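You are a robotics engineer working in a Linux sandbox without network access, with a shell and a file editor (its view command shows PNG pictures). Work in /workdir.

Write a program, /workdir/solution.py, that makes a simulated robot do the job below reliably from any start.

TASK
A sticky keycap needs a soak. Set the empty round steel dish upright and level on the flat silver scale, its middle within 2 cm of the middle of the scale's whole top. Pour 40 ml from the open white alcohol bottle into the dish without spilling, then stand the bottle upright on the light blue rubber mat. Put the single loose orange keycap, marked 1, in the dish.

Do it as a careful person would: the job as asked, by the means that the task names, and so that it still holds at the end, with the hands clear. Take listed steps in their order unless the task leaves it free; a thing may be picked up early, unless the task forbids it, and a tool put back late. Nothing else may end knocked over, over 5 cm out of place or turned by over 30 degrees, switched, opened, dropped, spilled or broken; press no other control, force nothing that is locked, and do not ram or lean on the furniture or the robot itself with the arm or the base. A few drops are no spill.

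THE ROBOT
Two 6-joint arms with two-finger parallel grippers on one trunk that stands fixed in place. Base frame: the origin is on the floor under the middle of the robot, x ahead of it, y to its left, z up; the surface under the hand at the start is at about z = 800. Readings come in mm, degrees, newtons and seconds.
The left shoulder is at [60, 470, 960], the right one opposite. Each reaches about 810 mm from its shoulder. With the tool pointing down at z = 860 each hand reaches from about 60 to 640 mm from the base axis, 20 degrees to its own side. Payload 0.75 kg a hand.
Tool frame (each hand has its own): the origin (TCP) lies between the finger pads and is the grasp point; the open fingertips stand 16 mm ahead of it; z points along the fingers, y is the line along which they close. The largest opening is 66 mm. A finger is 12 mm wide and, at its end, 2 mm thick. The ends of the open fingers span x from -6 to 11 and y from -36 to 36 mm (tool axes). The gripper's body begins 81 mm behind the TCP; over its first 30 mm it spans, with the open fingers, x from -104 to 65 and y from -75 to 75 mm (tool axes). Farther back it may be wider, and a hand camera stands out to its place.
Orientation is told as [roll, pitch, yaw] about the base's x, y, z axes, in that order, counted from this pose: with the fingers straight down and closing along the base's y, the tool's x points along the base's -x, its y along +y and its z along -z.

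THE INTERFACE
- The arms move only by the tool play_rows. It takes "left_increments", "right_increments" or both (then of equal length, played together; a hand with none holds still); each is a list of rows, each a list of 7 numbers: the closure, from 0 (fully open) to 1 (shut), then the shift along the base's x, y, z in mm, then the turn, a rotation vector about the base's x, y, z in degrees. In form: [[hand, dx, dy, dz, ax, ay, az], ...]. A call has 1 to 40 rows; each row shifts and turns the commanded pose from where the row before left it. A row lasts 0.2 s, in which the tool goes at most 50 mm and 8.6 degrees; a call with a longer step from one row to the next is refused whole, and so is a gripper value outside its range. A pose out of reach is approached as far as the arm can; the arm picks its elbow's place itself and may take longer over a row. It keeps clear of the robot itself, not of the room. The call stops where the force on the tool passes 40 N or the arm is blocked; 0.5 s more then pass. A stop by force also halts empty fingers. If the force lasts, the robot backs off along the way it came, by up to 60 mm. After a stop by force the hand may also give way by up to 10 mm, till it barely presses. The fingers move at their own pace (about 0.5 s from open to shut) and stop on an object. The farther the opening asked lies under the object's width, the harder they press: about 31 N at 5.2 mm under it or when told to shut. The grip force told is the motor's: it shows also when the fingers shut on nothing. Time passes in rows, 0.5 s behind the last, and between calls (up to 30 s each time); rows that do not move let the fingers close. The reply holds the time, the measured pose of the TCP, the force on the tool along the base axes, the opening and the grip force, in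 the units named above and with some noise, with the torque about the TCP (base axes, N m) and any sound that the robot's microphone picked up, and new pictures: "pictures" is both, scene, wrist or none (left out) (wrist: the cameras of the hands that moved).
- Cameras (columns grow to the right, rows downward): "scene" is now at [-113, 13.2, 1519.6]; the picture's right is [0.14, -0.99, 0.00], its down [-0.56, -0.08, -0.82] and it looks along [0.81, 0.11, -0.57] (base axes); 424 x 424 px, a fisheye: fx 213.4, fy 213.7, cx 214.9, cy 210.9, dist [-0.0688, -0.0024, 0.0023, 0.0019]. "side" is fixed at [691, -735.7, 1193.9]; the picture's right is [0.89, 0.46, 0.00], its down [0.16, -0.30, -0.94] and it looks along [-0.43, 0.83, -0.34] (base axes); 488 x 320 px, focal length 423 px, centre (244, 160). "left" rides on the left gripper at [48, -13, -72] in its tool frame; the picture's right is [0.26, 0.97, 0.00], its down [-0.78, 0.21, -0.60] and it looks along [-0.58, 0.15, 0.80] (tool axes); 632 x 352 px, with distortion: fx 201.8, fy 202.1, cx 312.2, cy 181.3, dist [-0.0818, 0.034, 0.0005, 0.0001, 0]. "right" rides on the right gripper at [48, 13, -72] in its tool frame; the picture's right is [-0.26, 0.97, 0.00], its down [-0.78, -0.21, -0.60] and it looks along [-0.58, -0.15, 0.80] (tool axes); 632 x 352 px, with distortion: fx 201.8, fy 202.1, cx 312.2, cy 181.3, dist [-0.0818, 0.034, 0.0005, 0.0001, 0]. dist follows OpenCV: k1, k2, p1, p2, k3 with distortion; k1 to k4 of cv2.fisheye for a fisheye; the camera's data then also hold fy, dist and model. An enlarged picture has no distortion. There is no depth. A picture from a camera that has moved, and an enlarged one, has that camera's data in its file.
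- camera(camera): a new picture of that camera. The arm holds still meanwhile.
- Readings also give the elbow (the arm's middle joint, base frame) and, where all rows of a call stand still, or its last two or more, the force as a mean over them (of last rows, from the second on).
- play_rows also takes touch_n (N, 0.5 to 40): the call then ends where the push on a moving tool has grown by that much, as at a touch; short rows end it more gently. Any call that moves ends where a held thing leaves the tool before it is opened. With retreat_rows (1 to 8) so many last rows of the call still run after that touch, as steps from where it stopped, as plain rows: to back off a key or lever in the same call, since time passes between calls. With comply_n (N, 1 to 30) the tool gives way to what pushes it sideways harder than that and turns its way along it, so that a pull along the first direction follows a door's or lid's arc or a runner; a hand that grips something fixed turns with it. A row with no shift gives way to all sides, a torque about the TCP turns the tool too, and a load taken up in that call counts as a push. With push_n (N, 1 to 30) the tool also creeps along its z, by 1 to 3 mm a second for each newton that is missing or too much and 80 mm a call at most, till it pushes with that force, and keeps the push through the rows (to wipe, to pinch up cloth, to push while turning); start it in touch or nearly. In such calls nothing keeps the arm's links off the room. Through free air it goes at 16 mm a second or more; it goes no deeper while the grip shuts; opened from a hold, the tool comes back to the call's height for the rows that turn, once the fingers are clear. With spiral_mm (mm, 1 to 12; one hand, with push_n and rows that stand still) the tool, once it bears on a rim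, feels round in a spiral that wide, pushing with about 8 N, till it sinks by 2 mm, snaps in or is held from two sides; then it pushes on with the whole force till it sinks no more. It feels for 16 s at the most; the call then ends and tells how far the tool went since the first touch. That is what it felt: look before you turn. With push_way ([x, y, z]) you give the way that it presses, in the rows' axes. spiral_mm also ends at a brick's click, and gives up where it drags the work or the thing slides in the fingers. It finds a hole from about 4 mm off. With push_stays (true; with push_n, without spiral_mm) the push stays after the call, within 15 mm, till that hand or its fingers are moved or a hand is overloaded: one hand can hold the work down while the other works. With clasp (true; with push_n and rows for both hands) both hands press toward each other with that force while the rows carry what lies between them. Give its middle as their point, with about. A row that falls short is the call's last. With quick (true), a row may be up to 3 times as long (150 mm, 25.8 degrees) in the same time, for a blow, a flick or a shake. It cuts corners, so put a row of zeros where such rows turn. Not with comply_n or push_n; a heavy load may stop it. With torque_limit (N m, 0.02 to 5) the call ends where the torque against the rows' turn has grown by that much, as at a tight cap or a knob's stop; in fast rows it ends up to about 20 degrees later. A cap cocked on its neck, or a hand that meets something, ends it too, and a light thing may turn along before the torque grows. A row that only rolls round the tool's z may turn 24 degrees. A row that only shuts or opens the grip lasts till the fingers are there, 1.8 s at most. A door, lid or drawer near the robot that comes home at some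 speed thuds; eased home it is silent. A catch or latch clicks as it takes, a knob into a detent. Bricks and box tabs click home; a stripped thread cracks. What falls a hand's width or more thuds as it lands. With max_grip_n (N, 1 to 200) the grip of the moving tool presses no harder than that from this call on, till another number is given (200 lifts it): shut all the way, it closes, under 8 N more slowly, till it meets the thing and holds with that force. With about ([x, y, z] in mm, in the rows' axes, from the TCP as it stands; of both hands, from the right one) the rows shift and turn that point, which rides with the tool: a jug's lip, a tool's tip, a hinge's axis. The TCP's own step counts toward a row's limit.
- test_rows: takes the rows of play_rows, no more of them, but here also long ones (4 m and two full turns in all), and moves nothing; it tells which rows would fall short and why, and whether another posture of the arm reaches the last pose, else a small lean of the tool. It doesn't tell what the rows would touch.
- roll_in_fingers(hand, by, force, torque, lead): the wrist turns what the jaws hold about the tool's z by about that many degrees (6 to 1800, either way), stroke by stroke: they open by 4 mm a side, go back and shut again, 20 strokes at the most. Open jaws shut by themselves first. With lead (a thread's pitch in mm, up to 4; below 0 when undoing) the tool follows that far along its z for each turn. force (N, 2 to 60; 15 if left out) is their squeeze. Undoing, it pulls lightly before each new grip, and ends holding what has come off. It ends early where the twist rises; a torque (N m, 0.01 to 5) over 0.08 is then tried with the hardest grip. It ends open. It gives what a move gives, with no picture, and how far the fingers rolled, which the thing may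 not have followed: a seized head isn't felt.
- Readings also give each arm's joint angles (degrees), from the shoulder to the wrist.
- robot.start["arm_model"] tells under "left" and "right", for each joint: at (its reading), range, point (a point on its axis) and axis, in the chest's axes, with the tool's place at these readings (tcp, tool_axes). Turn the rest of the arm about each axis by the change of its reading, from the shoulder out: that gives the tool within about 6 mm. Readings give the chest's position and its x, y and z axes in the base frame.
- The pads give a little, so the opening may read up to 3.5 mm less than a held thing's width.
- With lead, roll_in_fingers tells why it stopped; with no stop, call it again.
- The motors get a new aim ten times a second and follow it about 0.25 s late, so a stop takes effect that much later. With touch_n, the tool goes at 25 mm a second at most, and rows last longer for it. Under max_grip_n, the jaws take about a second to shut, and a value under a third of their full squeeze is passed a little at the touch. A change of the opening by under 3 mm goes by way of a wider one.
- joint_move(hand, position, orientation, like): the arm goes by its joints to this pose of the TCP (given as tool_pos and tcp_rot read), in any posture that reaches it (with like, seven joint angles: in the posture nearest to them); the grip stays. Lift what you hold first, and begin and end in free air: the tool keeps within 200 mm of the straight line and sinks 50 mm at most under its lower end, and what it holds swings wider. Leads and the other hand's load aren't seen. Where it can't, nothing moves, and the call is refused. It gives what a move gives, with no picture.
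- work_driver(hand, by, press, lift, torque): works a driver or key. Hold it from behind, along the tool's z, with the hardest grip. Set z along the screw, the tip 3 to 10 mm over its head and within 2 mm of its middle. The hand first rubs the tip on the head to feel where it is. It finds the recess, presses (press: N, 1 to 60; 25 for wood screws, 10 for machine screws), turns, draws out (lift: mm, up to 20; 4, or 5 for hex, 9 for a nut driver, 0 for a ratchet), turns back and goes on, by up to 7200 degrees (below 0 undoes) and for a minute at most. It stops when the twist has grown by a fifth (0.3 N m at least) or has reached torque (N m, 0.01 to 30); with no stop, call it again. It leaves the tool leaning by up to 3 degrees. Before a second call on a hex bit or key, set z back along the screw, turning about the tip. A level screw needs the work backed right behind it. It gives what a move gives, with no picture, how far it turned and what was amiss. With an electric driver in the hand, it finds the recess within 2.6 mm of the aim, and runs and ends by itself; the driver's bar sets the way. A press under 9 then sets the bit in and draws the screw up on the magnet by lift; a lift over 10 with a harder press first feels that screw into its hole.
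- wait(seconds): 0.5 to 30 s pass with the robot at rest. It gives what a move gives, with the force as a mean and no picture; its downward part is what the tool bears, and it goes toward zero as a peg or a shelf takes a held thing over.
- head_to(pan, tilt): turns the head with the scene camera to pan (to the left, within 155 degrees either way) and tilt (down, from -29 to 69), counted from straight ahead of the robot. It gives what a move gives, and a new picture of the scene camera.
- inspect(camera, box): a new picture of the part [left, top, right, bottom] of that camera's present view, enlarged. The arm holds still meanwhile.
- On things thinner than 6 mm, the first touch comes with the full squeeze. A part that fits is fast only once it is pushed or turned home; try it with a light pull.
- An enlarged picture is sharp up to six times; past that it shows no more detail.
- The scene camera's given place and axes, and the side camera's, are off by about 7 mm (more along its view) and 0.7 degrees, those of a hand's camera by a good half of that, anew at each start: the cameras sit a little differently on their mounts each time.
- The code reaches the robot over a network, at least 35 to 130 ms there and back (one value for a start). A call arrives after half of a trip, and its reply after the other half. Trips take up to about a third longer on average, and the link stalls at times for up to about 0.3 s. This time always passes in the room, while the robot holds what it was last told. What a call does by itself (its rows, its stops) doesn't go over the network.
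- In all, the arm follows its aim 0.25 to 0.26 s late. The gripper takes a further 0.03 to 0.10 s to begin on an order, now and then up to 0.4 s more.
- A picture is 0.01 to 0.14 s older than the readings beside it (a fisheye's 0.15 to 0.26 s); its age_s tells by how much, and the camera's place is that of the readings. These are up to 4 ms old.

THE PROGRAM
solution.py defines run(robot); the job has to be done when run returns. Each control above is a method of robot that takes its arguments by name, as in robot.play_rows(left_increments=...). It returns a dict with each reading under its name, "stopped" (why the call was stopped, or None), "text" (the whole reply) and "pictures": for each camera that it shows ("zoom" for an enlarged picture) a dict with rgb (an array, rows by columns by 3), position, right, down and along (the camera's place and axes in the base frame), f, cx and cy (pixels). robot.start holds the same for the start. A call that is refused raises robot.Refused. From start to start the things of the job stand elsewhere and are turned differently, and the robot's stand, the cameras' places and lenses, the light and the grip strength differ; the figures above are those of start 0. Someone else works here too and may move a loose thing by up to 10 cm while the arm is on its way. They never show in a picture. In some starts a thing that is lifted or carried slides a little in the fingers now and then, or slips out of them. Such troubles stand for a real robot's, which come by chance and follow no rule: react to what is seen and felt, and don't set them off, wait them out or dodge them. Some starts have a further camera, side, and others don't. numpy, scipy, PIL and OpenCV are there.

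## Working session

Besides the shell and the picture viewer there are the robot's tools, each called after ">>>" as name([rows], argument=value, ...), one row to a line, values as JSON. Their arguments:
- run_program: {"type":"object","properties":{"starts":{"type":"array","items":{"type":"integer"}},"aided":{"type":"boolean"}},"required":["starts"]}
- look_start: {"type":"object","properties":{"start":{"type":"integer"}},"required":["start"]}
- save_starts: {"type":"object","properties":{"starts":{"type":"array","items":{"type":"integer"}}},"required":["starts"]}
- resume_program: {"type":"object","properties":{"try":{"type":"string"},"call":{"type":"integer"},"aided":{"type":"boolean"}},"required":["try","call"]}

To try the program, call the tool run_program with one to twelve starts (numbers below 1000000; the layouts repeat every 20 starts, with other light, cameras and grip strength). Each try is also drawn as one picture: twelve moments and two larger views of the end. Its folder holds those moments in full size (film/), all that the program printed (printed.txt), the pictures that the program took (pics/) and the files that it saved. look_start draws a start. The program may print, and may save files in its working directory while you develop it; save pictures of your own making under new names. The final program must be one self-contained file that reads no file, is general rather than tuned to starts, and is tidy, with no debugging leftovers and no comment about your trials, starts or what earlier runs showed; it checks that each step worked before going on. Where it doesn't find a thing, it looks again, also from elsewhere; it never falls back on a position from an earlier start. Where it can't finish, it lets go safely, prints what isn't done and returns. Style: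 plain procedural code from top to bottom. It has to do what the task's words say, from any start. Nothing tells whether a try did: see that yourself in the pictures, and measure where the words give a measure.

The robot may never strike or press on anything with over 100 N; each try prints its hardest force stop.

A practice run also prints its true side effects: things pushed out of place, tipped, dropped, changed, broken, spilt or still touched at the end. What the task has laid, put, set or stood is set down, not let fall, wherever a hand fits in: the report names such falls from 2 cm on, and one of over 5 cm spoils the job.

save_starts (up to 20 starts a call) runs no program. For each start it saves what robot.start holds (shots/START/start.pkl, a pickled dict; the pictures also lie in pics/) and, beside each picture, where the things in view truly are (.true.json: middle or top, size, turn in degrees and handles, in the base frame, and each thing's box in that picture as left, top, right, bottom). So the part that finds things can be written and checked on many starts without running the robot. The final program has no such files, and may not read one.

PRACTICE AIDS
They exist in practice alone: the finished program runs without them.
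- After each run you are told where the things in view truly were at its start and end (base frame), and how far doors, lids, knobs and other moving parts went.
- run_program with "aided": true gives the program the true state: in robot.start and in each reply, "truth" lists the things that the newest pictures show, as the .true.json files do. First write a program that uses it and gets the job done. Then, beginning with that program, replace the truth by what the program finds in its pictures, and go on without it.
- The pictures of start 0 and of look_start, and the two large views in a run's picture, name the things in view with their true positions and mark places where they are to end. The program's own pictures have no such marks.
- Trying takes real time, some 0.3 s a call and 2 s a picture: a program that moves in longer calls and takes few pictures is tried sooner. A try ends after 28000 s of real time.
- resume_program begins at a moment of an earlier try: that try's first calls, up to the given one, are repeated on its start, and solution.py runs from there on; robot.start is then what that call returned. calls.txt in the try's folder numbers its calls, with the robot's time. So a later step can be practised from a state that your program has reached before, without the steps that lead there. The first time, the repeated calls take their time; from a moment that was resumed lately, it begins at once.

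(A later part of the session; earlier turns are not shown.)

```bash
cd /workdir && cat src/c_arm.py
```

```text
# ---------------------------------------------------------------- the arms

def shoulder(hand):
    return np.array([60.0, 470.0 * SIDE[hand], 960.0])


def joints_at(hand, pose):
    """The six joint angles for a pose of the tool, with the elbow up."""
    reach = backed(pose, HAND_LENGTH)[:3, 3] - shoulder(hand)
    span, slope = np.linalg.norm(reach), bearing([reach[2], np.hypot(reach[0], reach[1])])
    upper, fore = (slope + sign * np.degrees(np.arccos(np.clip((a * a + span * span - b * b) / (2 * a * span), -1, 1)))
                   for sign, a, b in [(-1, UPPER_ARM, FOREARM), (1, FOREARM, UPPER_ARM)])
    wrist = Rotation.from_matrix((turn(UP * bearing(reach)) @ turn([0, fore, 0])).T @ pose[:3, :3])
    pitch = upper - UPPER_ARM_LEAN
    return np.r_[bearing(reach), pitch, fore - pitch, wrist.as_euler("ZYZ", degrees=True)]


def pose_at(hand, joints):
    upper, fore = (turn(UP * joints[0]) @ turn([0, joints[1] + angle, 0]) for angle in (UPPER_ARM_LEAN, joints[2]))
    axes = fore @ Rotation.from_euler("ZYZ", joints[3:], degrees=True).as_matrix()
    return pose_of(shoulder(hand) + (UPPER_ARM * upper + FOREARM * fore + HAND_LENGTH * axes)[:, 2], axes)


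def joint_play(joints):
    """How far each joint trails its command. The shoulder's friction grows as the arm reaches out."""
    return np.array([0.1, np.interp(joints[1], [5, 45], [0.85, 1.3]), 0.35, 0.05, 0.05, 0.05])


def joint_room(hand, poses):
    """The least angle that a joint has to spare along these poses."""
    joints = np.array([joints_at(hand, pose) for pose in poses])
    return min((joints - JOINT_RANGE[0]).min(), (JOINT_RANGE[1] - joints).min())


def in_reach(bot, hand, path):
    """Whether the robot finds that the tool can go through these poses, even if they lay a little nearer to it."""
    picks = np.linspace(0, len(path) - 1, min(len(path), 39)).round().astype(int)
    poses = [true_pose(bot, hand)] + [moved(path[pick], [-10, 0, -4]) for pick in picks]
    rows = [[0, *map(float, step_between(start, end))] for start, end in zip(poses, poses[1:])]
    text = bot.robot.test_rows(**{hand + "_increments": rows})["text"]
    if "fall short" in text: LOG("test", text[:200])  #DBG
    return "fall short" not in text


def easiest(bot, hand, choices, path_of):
    """The first of the choices whose path is in reach and leaves the joints ample room, or else the roomiest."""
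    ranked = sorted(choices, key=lambda choice: -min(12, joint_room(hand, path_of(choice))))
    return next((choice for choice in ranked[:20] if in_reach(bot, hand, path_of(choice))), ranked[0])


def read_pose(reply, hand):
    axes = Rotation.from_euler("xyz", reply[hand + "_tcp_rot"], degrees=True).as_matrix() @ FINGERS_DOWN
    return pose_of(reply[hand + "_tool_pos"], axes)


def true_pose(bot, hand):
    arm = bot.arms[hand]
    return moved(read_pose(bot.reply, hand) @ arm.twist, arm.offset)


def correct(bot, hand, pose):
    """Takes this pose as the tool's true one."""
    arm, read = bot.arms[hand], read_pose(bot.reply, hand)
    arm.offset = pose[:3, 3] - read[:3, 3]
    arm.twist = pose_of(np.zeros(3), read[:3, :3].T @ pose[:3, :3])


def opening(bot, hand):
    return bot.reply[hand + "_gripper_width"]


def eased(start, end, pace):
    """Shares of the way, one a row, that begin and end gently."""
    step = step_between(start, end)
    count = int(1.6 * max(np.linalg.norm(step[:3]), 5 * np.linalg.norm(step[3:])) / pace) + 2
    return (1 - np.cos(np.pi * np.arange(1, count + 1) / count)) / 2


def line(start, end, pace):
    step = step_between(start, end)
    return [pose_of(start[:3, 3] + share * step[:3], turn(share * step[3:]) @ start[:3, :3])
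            for share in eased(start, end, pace)]


def play(bot, hand, steps, **options):
    rows = [[bot.arms[hand].closure, *map(float, step)] for step in steps]
    for first in range(0, len(rows), 40):
        bot.reply = bot.robot.play_rows(**{hand + "_increments": rows[first:first + 40]}, **options)
        if bot.reply["stopped"]:
            raise RuntimeError(f"the {hand} arm was stopped: {bot.reply['stopped']}")


def follow(bot, hand, path, share=1.0):
    """Moves the tool through true poses. A joint that changes its way is led on through this share of its play."""
    arm = bot.arms[hand]
    last = read_pose(bot.reply, hand)
    joints, first_slack, steps = joints_at(hand, last), arm.slack, []
    for pose in path:
        ahead = joints_at(hand, moved(pose, -arm.offset) @ arm.twist.T)
        arm.slack = np.clip(arm.slack + 5 * (ahead - joints) / joint_play(ahead), -1, 1)
        command = pose_at(hand, ahead + share * joint_play(ahead) * (arm.slack - first_slack))
        step = step_between(last, command)
        parts = int(max(np.linalg.norm(step[:3]) / 48, np.linalg.norm(step[3:]) / 8.4)) + 1
        steps += [step / parts] * parts
        joints, last = ahead, command
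    before = joints_at(hand, read_pose(bot.reply, hand))  #DBG
    play(bot, hand, steps + [np.zeros(6)])
    if not hasattr(arm, "cmd"): arm.cmd = read_pose(bot.robot.start, hand)  #DBG
    for step in steps: arm.cmd = pose_of(arm.cmd[:3, 3] + step[:3], turn(step[3:]) @ arm.cmd[:3, :3])  #DBG
    SAVE("move", hand=hand, before=before, cmd=joints_at(hand, arm.cmd), got=joints_at(hand, read_pose(bot.reply, hand)), want=joints, slack=arm.slack, width=opening(bot, hand), rows=len(steps))  #DBG
    LOG(hand, "t", bot.reply["time"], "rows", len(steps), "to", path[-1][:3, 3], "miss", step_between(path[-1], true_pose(bot, hand)), "F", np.array(bot.reply[hand + "_wrist_force"]), "j", joints.round(), "w", opening(bot, hand), repr(bot.reply["text"][-400:]) if "short" in bot.reply["text"] else "")  #DBG
    if np.linalg.norm(true_pose(bot, hand)[:3, 3] - path[-1][:3, 3]) > 45:
        raise RuntimeError(f"the {hand} arm fell short")


def go(bot, hand, pose, pace=STEADY, within=np.inf):
    """Moves the tool straight to a pose, and corrects it till it is within so many mm."""
    for share in (1, 0.9, 0.8, 0.7, 0.6):
        follow(bot, hand, line(true_pose(bot, hand), pose, pace), share)
        if np.linalg.norm(true_pose(bot, hand)[:3, 3] - pose[:3, 3]) < within:
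            break


def raised(hand, pose):
    """The pose lifted above all things, and drawn toward the shoulder as far as the arm's length asks."""
    pose = moved(pose, UP * max(0, BENCH + 200 - pose[2, 3]))
    reach = backed(pose, HAND_LENGTH)[:3, 3] - shoulder(hand)
    excess = np.hypot(reach[0], reach[1]) - np.sqrt(max(0, 570 ** 2 - reach[2] ** 2))
    return moved(pose, -max(0, excess) * heading(bearing(reach)))


def swing(bot, hand, pose):
    """Moves the empty hand to a pose: up, over all things by its joints, and down."""
    start = true_pose(bot, hand)
    high = [raised(hand, end) for end in (start, pose)]
    first, second = (joints_at(hand, end) for end in high)
    over = [pose_at(hand, first + share * (second - first)) for share in eased(*high, FAST)]
    LOG("swing lowest", min((p[:3] @ np.array([[0, 0, 16, 1], [0, 75, -80, 1], [0, -75, -80, 1], [65, 0, -72, 1], [-104, 0, -88, 1]]).T)[2].min() for p in over), "room", joint_room(hand, line(start, high[0], FAST) + line(high[1], pose, FAST)))  #DBG
    follow(bot, hand, line(start, high[0], FAST) + over + line(high[1], pose, FAST))


def park(bot, hand):
    swing(bot, hand, pose_of([250, 480 * SIDE[hand], 1120], FINGERS_DOWN))


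def set_fingers(bot, hand, width, **options):
    bot.arms[hand].closure = float(np.clip(1 - width / FULL_OPENING, 0, 1))
    play(bot, hand, np.zeros((3, 6)), **options)
    LOG(hand, "fingers", width, opening(bot, hand), bot.reply[hand + "_gripper_force"])  #DBG


# ---------------------------------------------------------------- looking

def carried(view, pose):
    return dict(view, place=pose[:3, :3] @ view["place"] + pose[:3, 3], axes=pose[:3, :3] @ view["axes"])


def in_tool_frame(bot, hand, picture):
    view = carried(view_of(picture), np.linalg.inv(read_pose(bot.reply, hand)))
    return dict(view, place=view["place"] + bot.arms[hand].mount)


def hand_view(bot, hand):
    """A new view of the hand's camera, in the tool's frame."""
    play(bot, hand, np.zeros((1, 6)), pictures="wrist")
    bot.truth = bot.reply.get("truth", [])  #DBG
    return in_tool_frame(bot, hand, bot.reply["pictures"][hand])


def look(bot, hand):
    """A new view of the hand's camera. Where it shows enough of the bench, it corrects the arm's reading."""
    own = hand_view(bot, hand)
    arm = bot.arms[hand]  #DBG
    located = locate_view(carried(own, true_pose(bot, hand)), bot.bench_map)
    before = true_pose(bot, hand)  #DBG
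    if located is not None:
        axes = located["axes"] @ own["axes"].T
        correct(bot, hand, pose_of(located["place"] - axes @ own["place"], axes))
    LOG(hand, "look", "LOST" if located is None else step_between(before, true_pose(bot, hand)), "offset", arm.offset, turn_vector(arm.twist[:3, :3]))  #DBG
    SAVE("look", hand=hand, view=carried(own, true_pose(bot, hand)), pose=true_pose(bot, hand), truth=bot.truth, found=located is not None, read=read_pose(bot.reply, hand))  #DBG
    return carried(own, true_pose(bot, hand))


def enlarge(bot, camera, view, point, half):
    """An enlarged picture of a camera, so many pixels of its view around a point."""
    u, v = np.clip(project(view, point), half, np.array(view["rgb"].shape[1::-1]) - half).astype(int).tolist()
    reply = bot.robot.inspect(camera=camera, box=[u - half, v - half, u + half, v + half])
    bot.truth = reply.get("truth", [])  #DBG
    return reply["pictures"]["zoom"]


def close_look(bot, hand, point, reach):
    """An enlarged view of the hand's camera, so many mm around a point."""
    view = look(bot, hand)
    half = int(np.clip(reach * view["f"][0] / np.linalg.norm(point - view["place"]), 30, 170))
    return carried(in_tool_frame(bot, hand, enlarge(bot, hand, view, point, half)), true_pose(bot, hand))


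def head_view(bot, point, half):
    return shifted(view_of(enlarge(bot, "scene", bot.scene, point, half)), bot.head_error)


def bench_views(bot):
    return [head_view(bot, [x, y, BENCH], 36) for x in (300, 560) for y in range(-440, 441, 220)]


def survey(bot):
    """Parks the arms, learns how the cameras sit and maps the bench."""
    for hand, arm in bot.arms.items():
        park(bot, hand)
        shift, quality = mount_shift(hand_view(bot, hand))
        if quality > 0.35:
            arm.mount += shift
        LOG(hand, "mount", shift, quality)  #DBG
    for pan, tilt in [(0, 52), (10, 45), (-10, 58)]:
        bot.reply = bot.robot.head_to(pan=pan, tilt=tilt)
        bot.scene = view_of(bot.reply["pictures"]["scene"])
        views = bench_views(bot)
        scale = find_scale(views)
        scale, error = (None, None) if scale is None else fit_scale(views, scale, True)
        if scale is not None:
            bot.scale, bot.head_error, bot.views = scale, error, [shifted(view, error) for view in views]
            bot.bench_map = from_above(bot.views, BENCH)[0].mean(-1)
            LOG("scale", scale, error)  #DBG
            bot.base_truth = bot.reply.get("truth", [])  #DBG
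            SAVE("survey", views=bot.views, scale=scale, truth=bot.base_truth)  #DBG
            return
    raise RuntimeError("the scale was not found")
```

```bash
cd /workdir && cat src/d_job.py
```

```text
def post_watcher(bot, hand, place, target):
    """Holds the empty hand above a place, with its camera toward the target."""
    set_fingers(bot, hand, FULL_OPENING)
    swing(bot, hand, pose_of(at(place, BENCH + 110), aim(bearing(target - place), 26)))


def search(bot, find, name):
    """What find tells of a thing on the scale or the bench. If the head doesn't see it, the hands look."""
    for post in [None, *itertools.product(SIDE, [(300, 340), (440, 300), (360, 120)])]:
        views = bot.views
        if post is not None:
            hand, (x, y) = post
            place = np.array([x, y * SIDE[hand], BENCH + 220])
            set_fingers(bot, hand, FULL_OPENING)
            swing(bot, hand, pose_of(place, aim(azimuth_of(hand, place), 0)))
            views = [look(bot, hand)]
            park(bot, hand)
        for floor, box in [(SCALE_TOP, around(bot.scale, 170)), (BENCH, MAP_BOX)]:
            found = find(views, floor, box)
            if found is not None and (floor == SCALE_TOP) == on_scale(bot.scale, found):
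                LOG("search", name, found, post, DEBUG.get(name))  #DBG
                return found
    raise RuntimeError(f"the {name} was not found")


def check_scale(bot, views):
    """Takes up the scale's present place, where the views show it well."""
    scale = find_scale(views)
    scale = None if scale is None else fit_scale(views, scale, False)[0]
    LOG("check scale", None if scale is None else scale - bot.scale)  #DBG
    if scale is not None:
        bot.scale = scale


def check_dish(bot, view):
    """Makes sure that the dish, where it shows, has not left its place. The scale mirrors it, so near comes first."""
    seen = find_dish([view], SCALE_TOP, around(bot.dish, 48), 0.38)
    LOG("check dish near", None if seen is None else seen - bot.dish, DEBUG["dish"])  #DBG
    seen = find_dish([view], SCALE_TOP, around(bot.dish, 150), 0.65) if seen is None else seen
    LOG("check dish", None if seen is None else seen - bot.dish, DEBUG["dish"])  #DBG
    if seen is not None and apart(seen, bot.dish) > 10:
        raise RuntimeError("the dish has been moved")


def weigh(bot, watcher=None):
    """The grams on the scale's display, as the head sees it, or else a hand that watches already or is brought."""
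    place = scale_points(bot.scale, [DISPLAY_AT, 0])
    for eye in ["head", watcher or "head", "head", watcher or "left"]:
        if eye == "head":
            view = head_view(bot, place, 16)
        elif watcher:
            view = close_look(bot, eye, place, 45)
        else:
            post_watcher(bot, eye, place + [30, 130, 0], place)
            view = close_look(bot, eye, place, 45)
            park(bot, eye)
        grams = read_display(view, bot.scale)
        SAVE("display", view=view, scale=bot.scale, grams=grams, fits=DEBUG["fits"], eye=eye)  #DBG
        if grams is not None and grams > (bot.tare or 0) - 3:
            return grams
    raise RuntimeError("the scale's display could not be read")


# ---------------------------------------------------------------- taking and setting down

def other(hand):
    return "left" if hand == "right" else "right"


def azimuth_of(hand, place):
    return bearing(place[:2] - shoulder(hand)[:2])


def standing(foot, azimuth):
    """The pose of an upright thing, its x being the way that the fingers point."""
    return pose_of(foot, turn(UP * azimuth))


def approach(name, grasp):
    return [backed(grasp, distance) for distance in GRIPS[name].stages]


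def take(bot, hand, name, thing, grasp, find):
    """Brings the hand to a thing in stages, with a look at each, and grips it."""
    arm, grip, stage = bot.arms[hand], GRIPS[name], 0
    set_fingers(bot, hand, grip.wide)
    swing(bot, hand, backed(grasp, grip.stages[0]))
    arm.grip = grip
    for _ in range(9):
        seen = find(look(bot, hand), thing)
        LOG("take", name, stage, thing, seen, DEBUG.get("last"))  #DBG
        if seen is None or apart(seen, thing) > 12:
            raise RuntimeError(f"the {name} was not where it had been seen")
        grasp, thing = moved(grasp, (seen - thing)[:3]), seen
        miss = step_between(true_pose(bot, hand), backed(grasp, grip.stages[stage]))
        stage += np.linalg.norm(miss[:3]) < 2.5 + grip.stages[stage] / 8
        if stage == len(grip.stages):
            set_fingers(bot, hand, 0, max_grip_n=grip.squeeze)
            if not grip.least < opening(bot, hand) < grip.most:
                raise RuntimeError(f"the fingers missed the {name}")
            arm.home = standing(thing[:3], bearing(grasp[:3, 2]))
            arm.load = np.linalg.inv(grasp) @ arm.home
            return
        go(bot, hand, backed(grasp, grip.stages[stage]), STEADY, 1.5 + grip.stages[stage] / 15)
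    raise RuntimeError(f"the hand could not be brought to the {name}")


def holding(bot, hand, pose):
    """The tool's pose that gives the held thing this pose."""
    return pose @ np.linalg.inv(bot.arms[hand].load)


def held_pose(bot, hand):
    return true_pose(bot, hand) @ bot.arms[hand].load


def check_bottle(bot, hand):
    """Measures anew how the bottle sits in the fingers. Once it has slid, only the place of its ring is trusted."""
    arm, view = bot.arms[hand], hand_view(bot, hand)
    pose, quality = fit_near_bottle(view, arm.load, [26, 3, 36, 12, 6])
    shift = (pose - arm.load)[:3] @ [0, 0, RING_HEIGHT, 1]
    LOG("in hand", np.linalg.inv(pose)[:3, 3], bearing(pose[[2, 0], 2] * [-1, 1]), quality, "true", TRUTH(bot, "alcohol bottle"), "shift", shift, arm.slid)  #DBG
    SAVE("inhand", view=view, pose=pose, quality=quality, truth=bot.truth)  #DBG
    known, arm.slid = arm.slid, arm.slid or quality < 0.4 or np.linalg.norm(shift) > 13
    arm.load = moved(arm.load, shift * (quality > 0.3)) if arm.slid else pose
    if arm.slid and not known or opening(bot, hand) < arm.grip.least:
        raise RuntimeError("the bottle has slid in the fingers")


def hand_points(pose):
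    """Points on the fingers, opened for the keycap, and a little ahead of the gripper's body."""
    depth, x, y, side = lattice([0, 4, 8, 14, 20, 30, 45, 60], [-1, 0, 1], [0, 1], [-1, 1]).T
    fingers = np.c_[FINGER_MIDDLE + x * (6 + 0.25 * depth), side * (GRIPS["keycap"].wide / 2 + y * (2 + 0.42 * depth)),
                    FINGER_END - depth]
    body = lattice(np.linspace(-104, 65, 9), np.linspace(-75, 75, 7), [-68])
    return np.vstack([fingers, body]) @ pose[:3, :3].T + pose[:3, 3]


def carry_path(bot, start, goal, foot, gap):
    """The tool's stages from above start to above goal: low, but over dish and bottle where they are in the way.

    Foot is the place of the held thing's foot in the tool's frame.
    """
    stages, heights = [start] + line(start, goal, 28), []
    for pose in stages:
        points = np.vstack([hand_points(pose), pose[:3] @ foot])
        near = [np.linalg.norm((points - thing)[:, :2], axis=1) < 70 for thing in (bot.bottle, bot.dish)]
        ground = np.select(near, [MAT_TOP + BOTTLE_HEIGHT + 10, SCALE_TOP + DISH_HEIGHT + 4], SCALE_TOP)
        heights.append(pose[2, 3] + (ground - points[:, 2]).max() + gap)
    return [pose_of(at(pose[:3, 3], max(heights[max(0, i - 1):i + 2])), pose[:3, :3]) for i, pose in enumerate(stages)]


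def carry(bot, hand, goal):
    """Carries the held thing to above a goal, with a look at each stage. Should it slip, it has not far to fall."""
    arm = bot.arms[hand]
    path = carry_path(bot, true_pose(bot, hand), holding(bot, hand, goal), arm.load[:, 3], arm.grip.gap)
    for stage in [pose @ arm.load for pose in path]:
        for _ in range(3):
            go(bot, hand, holding(bot, hand, stage))
            look(bot, hand)
            if arm.grip is GRIPS["bottle"]:
                check_bottle(bot, hand)
            LOG("carry", stage[:3, 3], "off", step_between(stage, held_pose(bot, hand)), "true", TRUTH(bot, {20: "rinsing dish"}.get(arm.grip.gap, "alcohol bottle" if arm.grip.least > 30 else "number keycap")))  #DBG
            if held_pose(bot, hand)[2, 3] > stage[2, 3] - 4:
                break


def set_down(bot, hand, pose):
    go(bot, hand, holding(bot, hand, moved(pose, UP * 10)), SLOW, 2)
    go(bot, hand, holding(bot, hand, moved(pose, -UP * 1.5)), SLOW)
    look(bot, hand); LOG("set down", held_pose(bot, hand)[:3, 3] - pose[:3, 3], "true", [TRUTH(bot, n) for n in ("rinsing dish", "alcohol bottle", "number keycap")])  #DBG


def release(bot, hand, width):
    """Opens the hand and draws it back along its fingers."""
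    arm = bot.arms[hand]
    distance, arm.grip, arm.home, arm.slid = arm.grip.stages[0], None, None, False
    set_fingers(bot, hand, width)
    go(bot, hand, backed(true_pose(bot, hand), distance))


def clear_hands(bot):
    """Sets what a hand still holds down at its home, and parks both."""
    for hand, arm in bot.arms.items():
        if arm.home is not None and opening(bot, hand) > arm.grip.least:
            carry(bot, hand, arm.home)
            set_down(bot, hand, arm.home)
        if arm.grip is not None:
            release(bot, hand, arm.grip.wide)
        park(bot, hand)


# ---------------------------------------------------------------- the dish

def dish_grasp(hand, foot, veer):
    """The tool's pose that pinches the dish's wall, so many degrees round from the arm's side."""
    azimuth = azimuth_of(hand, foot) + veer
    axes = aim(azimuth, DISH_FLARE, 90 * SIDE[hand])
    rim = foot + UP * DISH_HEIGHT - DISH_RADIUS * heading(azimuth)
    return pose_of(rim + axes @ [-FINGER_MIDDLE, 0, 4], axes)


def place_dish(bot):
    hand = "left" if bot.dish[1] > bot.scale[1] - 100 else "right"
    over = dish_grasp(hand, at(bot.scale, SCALE_TOP + GRIPS["dish"].gap), 0)

    def path(grasp):
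        return approach("dish", grasp) + line(moved(grasp, UP * (over[2, 3] - grasp[2, 3])), over, 80)

    def find(view, place):
        seen = find_dish([view], place[2], around(place, 160))
        return find_dish([view], place[2], around(place, 48), 0.38) if seen is None else seen

    grasps = [dish_grasp(hand, bot.dish, veer) for veer in (0, 30, -30, 55, -55, 80, -80)]
    take(bot, hand, "dish", bot.dish, easiest(bot, hand, grasps, path), find)
    bot.dish, azimuth = NOWHERE, azimuth_of(hand, bot.scale)
    carry(bot, hand, standing(at(bot.scale, SCALE_TOP), azimuth))
    check_scale(bot, [head_view(bot, at(bot.scale, SCALE_TOP), 64)])
    set_down(bot, hand, standing(at(bot.scale, SCALE_TOP), azimuth))
    release(bot, hand, 20)


# ---------------------------------------------------------------- the bottle

def tipped(dish, azimuth, way, tilt):
    """The bottle's pose, tipped toward way with its lip over the dish and its side clear of rim and scale."""
    tipping = turn(heading(way + 90) * tilt)
    lip = UP * BOTTLE_HEIGHT + NECK_RADIUS * heading(way)
    heights = np.arange(BOTTLE_HEIGHT)
    radii = np.interp(heights, *np.transpose(BOTTLE_PROFILE))
    side = (np.outer(heights, UP) + np.outer(radii, heading(way)) - lip) @ tipping.T
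    ground = np.where(side @ heading(way) > -DISH_RADIUS, DISH_HEIGHT, 0)
    gap = np.interp(tilt, [45, 70], [25, 14])
    spout = dish + UP * ((ground - side[:, 2]).max() + gap) - 4 * heading(way)
    return pose_of(spout - tipping @ lip, tipping @ turn(UP * azimuth))


def take_bottle(bot, hand):
    foot, tool_on_bottle = bot.bottle, pose_of([6, 0, BOTTLE_WAIST], aim(0, 55))

    def find(view, place):
        pose, quality = fit_near_bottle(view, pose_of(place), [12, 12, 6, 0, 0])
        DEBUG.update(last=quality)  #DBG
        return pose[:3, 3] if quality > 0.4 else None

    azimuths = azimuth_of(hand, foot) - SIDE[hand] * np.array([35, 25, 15, 0])
    grasp = easiest(bot, hand, [standing(foot, azimuth) @ tool_on_bottle for azimuth in azimuths],
                    lambda pose: approach("bottle", pose))
    take(bot, hand, "bottle", foot, grasp, find)
    bot.bottle = NOWHERE
    check_bottle(bot, hand)


def watch_bottle(bot, hand):
    """Corrects the reading of the arm that holds the bottle, by the other hand's and the head's view of it."""
    check_bottle(bot, hand)
    guess = held_pose(bot, hand)
    middle = guess[:3] @ [0, 0, 75, 1]
    views = [close_look(bot, other(hand), middle, 120), head_view(bot, middle, 32)]
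    pose, quality = fit_bottle(views, guess, [22, 22, 16, 4, 4])
    LOG("watch", step_between(guess, pose), quality, "est", pose[:3] @ [0, 0, 64, 1] - at(bot.dish, 0), np.degrees(np.arccos(pose[2, 2])), "true", TRUTH(bot, "alcohol bottle"), (TRUTH(bot, "rinsing dish") or [0])[0])  #DBG
    SAVE("watch", head=views[1], view=views[0], pose=pose, guess=guess, quality=quality, truth=bot.truth, dish=bot.dish)  #DBG
    if quality < 0.28:
        raise RuntimeError("the held bottle was not seen")
    correct(bot, hand, holding(bot, hand, pose))
    return views[0]


def roll(bot, hand, way, angle):
    """Tips the bottle toward way by so many degrees, with the wrist's last joint alone."""
    axis = true_pose(bot, hand)[:3, 2]
    step = axis * angle / (axis @ heading(way + 90))
    play(bot, hand, [np.r_[0, 0, 0, step / 2]] * 2)
    if hasattr(bot.arms[hand], "cmd"): bot.arms[hand].cmd[:3, :3] = turn(step) @ bot.arms[hand].cmd[:3, :3]  #DBG


def meter(bot, hand, way):
    """Tips the flowing bottle a little further whenever the flow has eased, till the scale has gained enough."""
    readings, rolled = [weigh(bot, other(hand))], 0
    while rolled < 15:
        missing = bot.tare + GRAMS_TO_POUR - np.mean(readings[-2:])
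        if missing < 0:
            LOG("METER end", readings, bot.reply["time"])  #DBG
            return
        if len(readings) > 7 and readings[-1] - readings[-8] <= max(1, missing / 5):
            angle = np.clip(0.55 * missing / GRAMS_A_DEGREE, 0.2, 1.5)
            LOG("METER", readings, angle, bot.reply["time"])  #DBG
            roll(bot, hand, way, angle)
            readings, rolled = readings[-1:], rolled + angle
        else:
            time.sleep(0.3)
        readings.append(weigh(bot, other(hand)))
    raise RuntimeError("too little flowed")


def pour(bot, hand):
    """Tips the bottle over the dish till it flows, meters the flow, and rights the bottle."""
    inward, radial = -SIDE[hand], azimuth_of(hand, bot.dish)

    def poses(choice):
        azimuth, way = choice
        upright = standing(bot.dish + UP * 24 - 90 * heading(way), azimuth)
        return [upright] + [tipped(bot.dish, azimuth, way, tilt) for tilt in (50, 70, 90)]

    choices = [radial + inward * np.array([veer, veer + aside]) for aside in (50, 58) for veer in (30, 22, 38)]
    choice = easiest(bot, hand, choices, lambda choice: [holding(bot, hand, pose) for pose in poses(choice)])
    way, (upright, half_tipped) = choice[1], poses(choice)[:2]
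    post_watcher(bot, other(hand), bot.dish + 190 * heading(way - 65 * inward), bot.dish)
    carry(bot, hand, upright)
    watch_bottle(bot, hand)
    go(bot, hand, holding(bot, hand, upright))
    check_dish(bot, head_view(bot, bot.dish, 50))
    arm, before = bot.arms[hand], weigh(bot, other(hand))
    when_upright = arm.offset, arm.twist
    try:
        for tilt in [45, 55, *range(60, 100, 3)]:
            go(bot, hand, holding(bot, hand, tipped(bot.dish, *choice, tilt)))
            check_dish(bot, watch_bottle(bot, hand))
            if tilt >= bot.flow_tilt or weigh(bot, other(hand)) > before + 1:
                bot.flow_tilt = tilt
                break
        meter(bot, hand, way)
    finally:
        roll(bot, hand, way, -6)
        go(bot, hand, holding(bot, hand, half_tipped))
        arm.offset, arm.twist = when_upright
        go(bot, hand, holding(bot, hand, upright))
    LOG("POURED", weigh(bot) - bot.tare)  #DBG


def stand_bottle(bot, hand, mat):
    """Stands the held bottle on a bare part of the mat that the arm reaches well."""
    points, room = mat
    spots = points[np.argsort(np.linalg.norm(points - shoulder(hand), axis=1) / 25 - np.minimum(room, 48))[:3000:25]]
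    choices = [standing(spot, azimuth_of(hand, spot) - SIDE[hand] * veer) for spot in spots for veer in (30, 15)]
    now = true_pose(bot, hand)
    goal = bot.arms[hand].home = easiest(bot, hand, choices, lambda pose: line(now, holding(bot, hand, pose), 150))
    LOG("spot", goal[:3, 3], room[np.argmin(np.linalg.norm(points - goal[:3, 3], axis=1))])  #DBG
    post_watcher(bot, other(hand), at(bot.scale, BENCH) + [60, -190 * SIDE[hand], 0], goal[:3, 3])
    carry(bot, hand, goal)
    watch_bottle(bot, hand)
    go(bot, hand, holding(bot, hand, moved(goal, UP * 20)), SLOW, 4)
    watch_bottle(bot, hand)
    set_down(bot, hand, goal)
    release(bot, hand, FULL_OPENING)


# ---------------------------------------------------------------- the keycap

def is_free(bot, hand, path):
    """Whether the hand keeps off the bench, the scale, the dish and the bottle along these poses, with ease."""
    points = np.vstack([hand_points(pose) for pose in path])
    from_dish, from_bottle = (np.linalg.norm((points - foot)[:, :2], axis=1) for foot in (bot.dish, bot.bottle))
    wall = SCALE_TOP + np.interp(from_dish, [DISH_RADIUS - 10, DISH_RADIUS - 2], [0, DISH_HEIGHT + 2])
    ground = np.select([from_bottle < BOTTLE_RADIUS + 12, from_dish < DISH_RADIUS + 5, on_scale(bot.scale, points)],
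                       [MAT_TOP + BOTTLE_HEIGHT + 10, wall, SCALE_TOP], BENCH)
    return (points[:, 2] > ground - 1).all() and joint_room(hand, path) > 5


def pinch(keycap, azimuth, lean):
    """The tool's pose whose fingertips close on the keycap's widest part, just clear of the ground."""
    axes = aim(azimuth, lean)
    pose = pose_of(keycap_pose(keycap)[:3, 3] - axes @ [FINGER_MIDDLE + 1, 0, FINGER_END - 4], axes)
    lowest = min(pose[2] @ [FINGER_MIDDLE + 1 + x, 0, FINGER_END, 1] for x in (-5, 5))
    return moved(pose, UP * max(0, keycap[2] + 1.5 - lowest))


def keycap_moves(bot, hand, keycap):
    """The tool's ways from a grasp to a goal: at best upright in the dish, else on the bench to try anew.

    The hand turns the keycap by 80 degrees at most, so one that lies upside down is first laid on its side.
    """
    radial = azimuth_of(hand, keycap)
    square = radial + (keycap[3] - radial + 45) % 90 - 45
    grasps = [pinch(keycap, square + skew + quarter, lean) for skew in (0, 22, -22, 45)
              for quarter in np.roll([0, 90, -90, 180], -bot.keycap_misses) for lean in (30, 15, 0, -20, -35, 40, 48)]
    grasps = [grasp for grasp in grasps if is_free(bot, hand, approach("keycap", grasp))]
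    sunk, aside = bot.dish + UP * (DISH_FLOOR + 12), at(shoulder(hand), BENCH) + 370 * heading(-32 * SIDE[hand])
    goals = [(sunk, UPRIGHT, slack) for slack in (6, 21, 36 if bot.keycap_turns < 4 else 180)]
    goals += [(aside, ON_ITS_SIDE, 3), (aside, keycap[4], 3)]
    for (place, tilt, slack), veer, grasp in itertools.product(goals, (0, 30, -30, 45, -45, 90, -90), grasps):
        in_hand, radial = np.linalg.inv(grasp) @ keycap_pose(keycap), azimuth_of(hand, place)
        for lean in sorted(range(-35, 50, 5), key=lambda lean: abs(lean - 30)):
            axes = aim(radial + veer, lean)
            top = axes @ in_hand[:3, 2]
            if abs(bearing([top[2], np.hypot(top[0], top[1])]) - tilt) > slack:
                continue
            if tilt == ON_ITS_SIDE and top @ heading(radial) < 0.6:
                continue
            goal = resting(place + 14 * at(axes[:, 2], 0), axes @ in_hand[:3, :3]) @ np.linalg.inv(in_hand)
            if is_free(bot, hand, [goal]):
                path = [grasp, *carry_path(bot, grasp, goal, in_hand[:, 3], GRIPS["keycap"].gap), goal]
                if joint_room(hand, path) > 5:
                    LOG("plan", place, tilt, "grasp", bearing(-grasp[:3, 0]), np.degrees(np.arcsin(-grasp[2, 0])), "goal", bearing(-goal[:3, 0]), np.degrees(np.arcsin(-goal[2, 0])), np.array([p[2, 3] for p in path]).round(), len(grasps))  #DBG
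                    yield path


def move_keycap(bot, keycap):
    """Looks closely at how the keycap lies, and makes the best move with it that is in reach."""
    hand = min(SIDE, key=lambda hand: apart(shoulder(hand), keycap))
    radial = azimuth_of(hand, keycap)
    post = easiest(bot, hand, [backed(pose_of(keycap[:3], aim(radial + veer, lean)), 200)
                               for lean in (30, 20, 42, 10) for veer in (0, 40, -40)], lambda pose: [pose])
    set_fingers(bot, hand, FULL_OPENING)
    swing(bot, hand, post)
    view = close_look(bot, hand, keycap[:3], 45)
    SAVE("key", view=view, truth=bot.truth, views=bot.views, rough=keycap)  #DBG
    fits = [fit_keycap(eye, keycap[:3]) for eye in (view, best_view(bot.views, keycap[:3]))]
    keycap, miss = min(fits, key=lambda fit: fit[1])
    LOG("keycap", fits, "true", TRUTH(bot, "number keycap"))  #DBG
    if miss > 1.5:
        raise RuntimeError("the keycap was not where it had been seen")
    for grasp, *path in itertools.islice(keycap_moves(bot, hand, keycap), 40):
        if in_reach(bot, hand, approach("keycap", grasp) + path):
            break
    else:
        raise RuntimeError("the keycap lies out of reach")

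    def find(view, place):
        seen, miss = fit_keycap(view, place[:3], [place[4]])
        DEBUG.update(last=miss)  #DBG
        return seen if miss < 1.5 else None

    bot.keycap_misses += 1
    take(bot, hand, "keycap", keycap, grasp, find)
    bot.keycap_misses, goal = 0, path[-1] @ bot.arms[hand].load
    DROP(bot, hand, goal)  #DBG
    carry(bot, hand, goal)
    check_dish(bot, head_view(bot, bot.dish, 50))
    go(bot, hand, holding(bot, hand, moved(goal, UP * 24)), SLOW, 2.5)
    look(bot, hand)
    set_down(bot, hand, goal)
    release(bot, hand, GRIPS["keycap"].wide)
    bot.keycap_turns += 1


# ---------------------------------------------------------------- the job

def next_step(bot):
    """Looks over the bench and does the first thing that is left to do. Tells whether all is done."""
    bot.left_to_do = STEPS
    check_scale(bot, bot.views)
    bot.dish = search(bot, find_dish, "dish")
    if apart(bot.dish, bot.scale) > 12:
        place_dish(bot)
        return False

    bot.left_to_do = STEPS[1:]
    if not bot.poured:
        grams = weigh(bot)
        bot.tare = grams if bot.tare is None else bot.tare
        bot.poured = grams > bot.tare + GRAMS_TO_POUR - 2.5
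    bot.left_to_do = STEPS[2:] if bot.poured else STEPS[1:]
    bot.bottle, mat = search(bot, find_bottle, "bottle"), mat_room(bot.views)
    if mat is None:
        raise RuntimeError("the mat was not found")
    if not bot.poured or not on_mat(mat, bot.bottle, BOTTLE_RADIUS - 5):
        hand = "left" if bot.bottle[1] > bot.scale[1] else "right"
        take_bottle(bot, hand)
        if not bot.poured:
            pour(bot, hand)
        stand_bottle(bot, hand, mat)
        return False

    bot.left_to_do = STEPS[3:]
    if not keycap_in_dish(bot.views, bot.dish):
        keycap = search(bot, find_keycap, "keycap")
        keycap[2] = MAT_TOP if on_mat(mat, keycap, 0) else keycap[2]
        move_keycap(bot, keycap)
        return False
    LOG("GRAMS", weigh(bot) - bot.tare, bot.reply["time"])  #DBG
    return True


def run(robot):
    arms = {hand: SimpleNamespace(offset=np.zeros(3), twist=np.eye(4), mount=np.zeros(3), slack=np.zeros(6),
                                  closure=0.0, grip=None, load=None, home=None, slid=False) for hand in SIDE}
    bot = SimpleNamespace(robot=robot, reply=robot.start, arms=arms, head_error=np.zeros(6), scale=None, dish=NOWHERE,
                          bottle=NOWHERE, tare=None, poured=False, flow_tilt=np.inf, keycap_misses=0, keycap_turns=0,
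                          left_to_do=STEPS)
    troubles = []
    for _ in range(16):
        try:
            if bot.scale is None:
                survey(bot)
            else:
                clear_hands(bot)
                bot.views = bench_views(bot)
                SAVE("views", views=bot.views)  #DBG
            if next_step(bot):
                print("All is done.")
                return
        except (RuntimeError, robot.Refused) as trouble:
            print("Trouble:", trouble)
            LOG("TROUBLE", trouble)  #DBG
            troubles.append(str(trouble))
            if troubles.count(str(trouble)) > 4:
                break
    with contextlib.suppress(RuntimeError, robot.Refused):
        clear_hands(bot)
    print("Not done:", "; ".join(bot.left_to_do))
```

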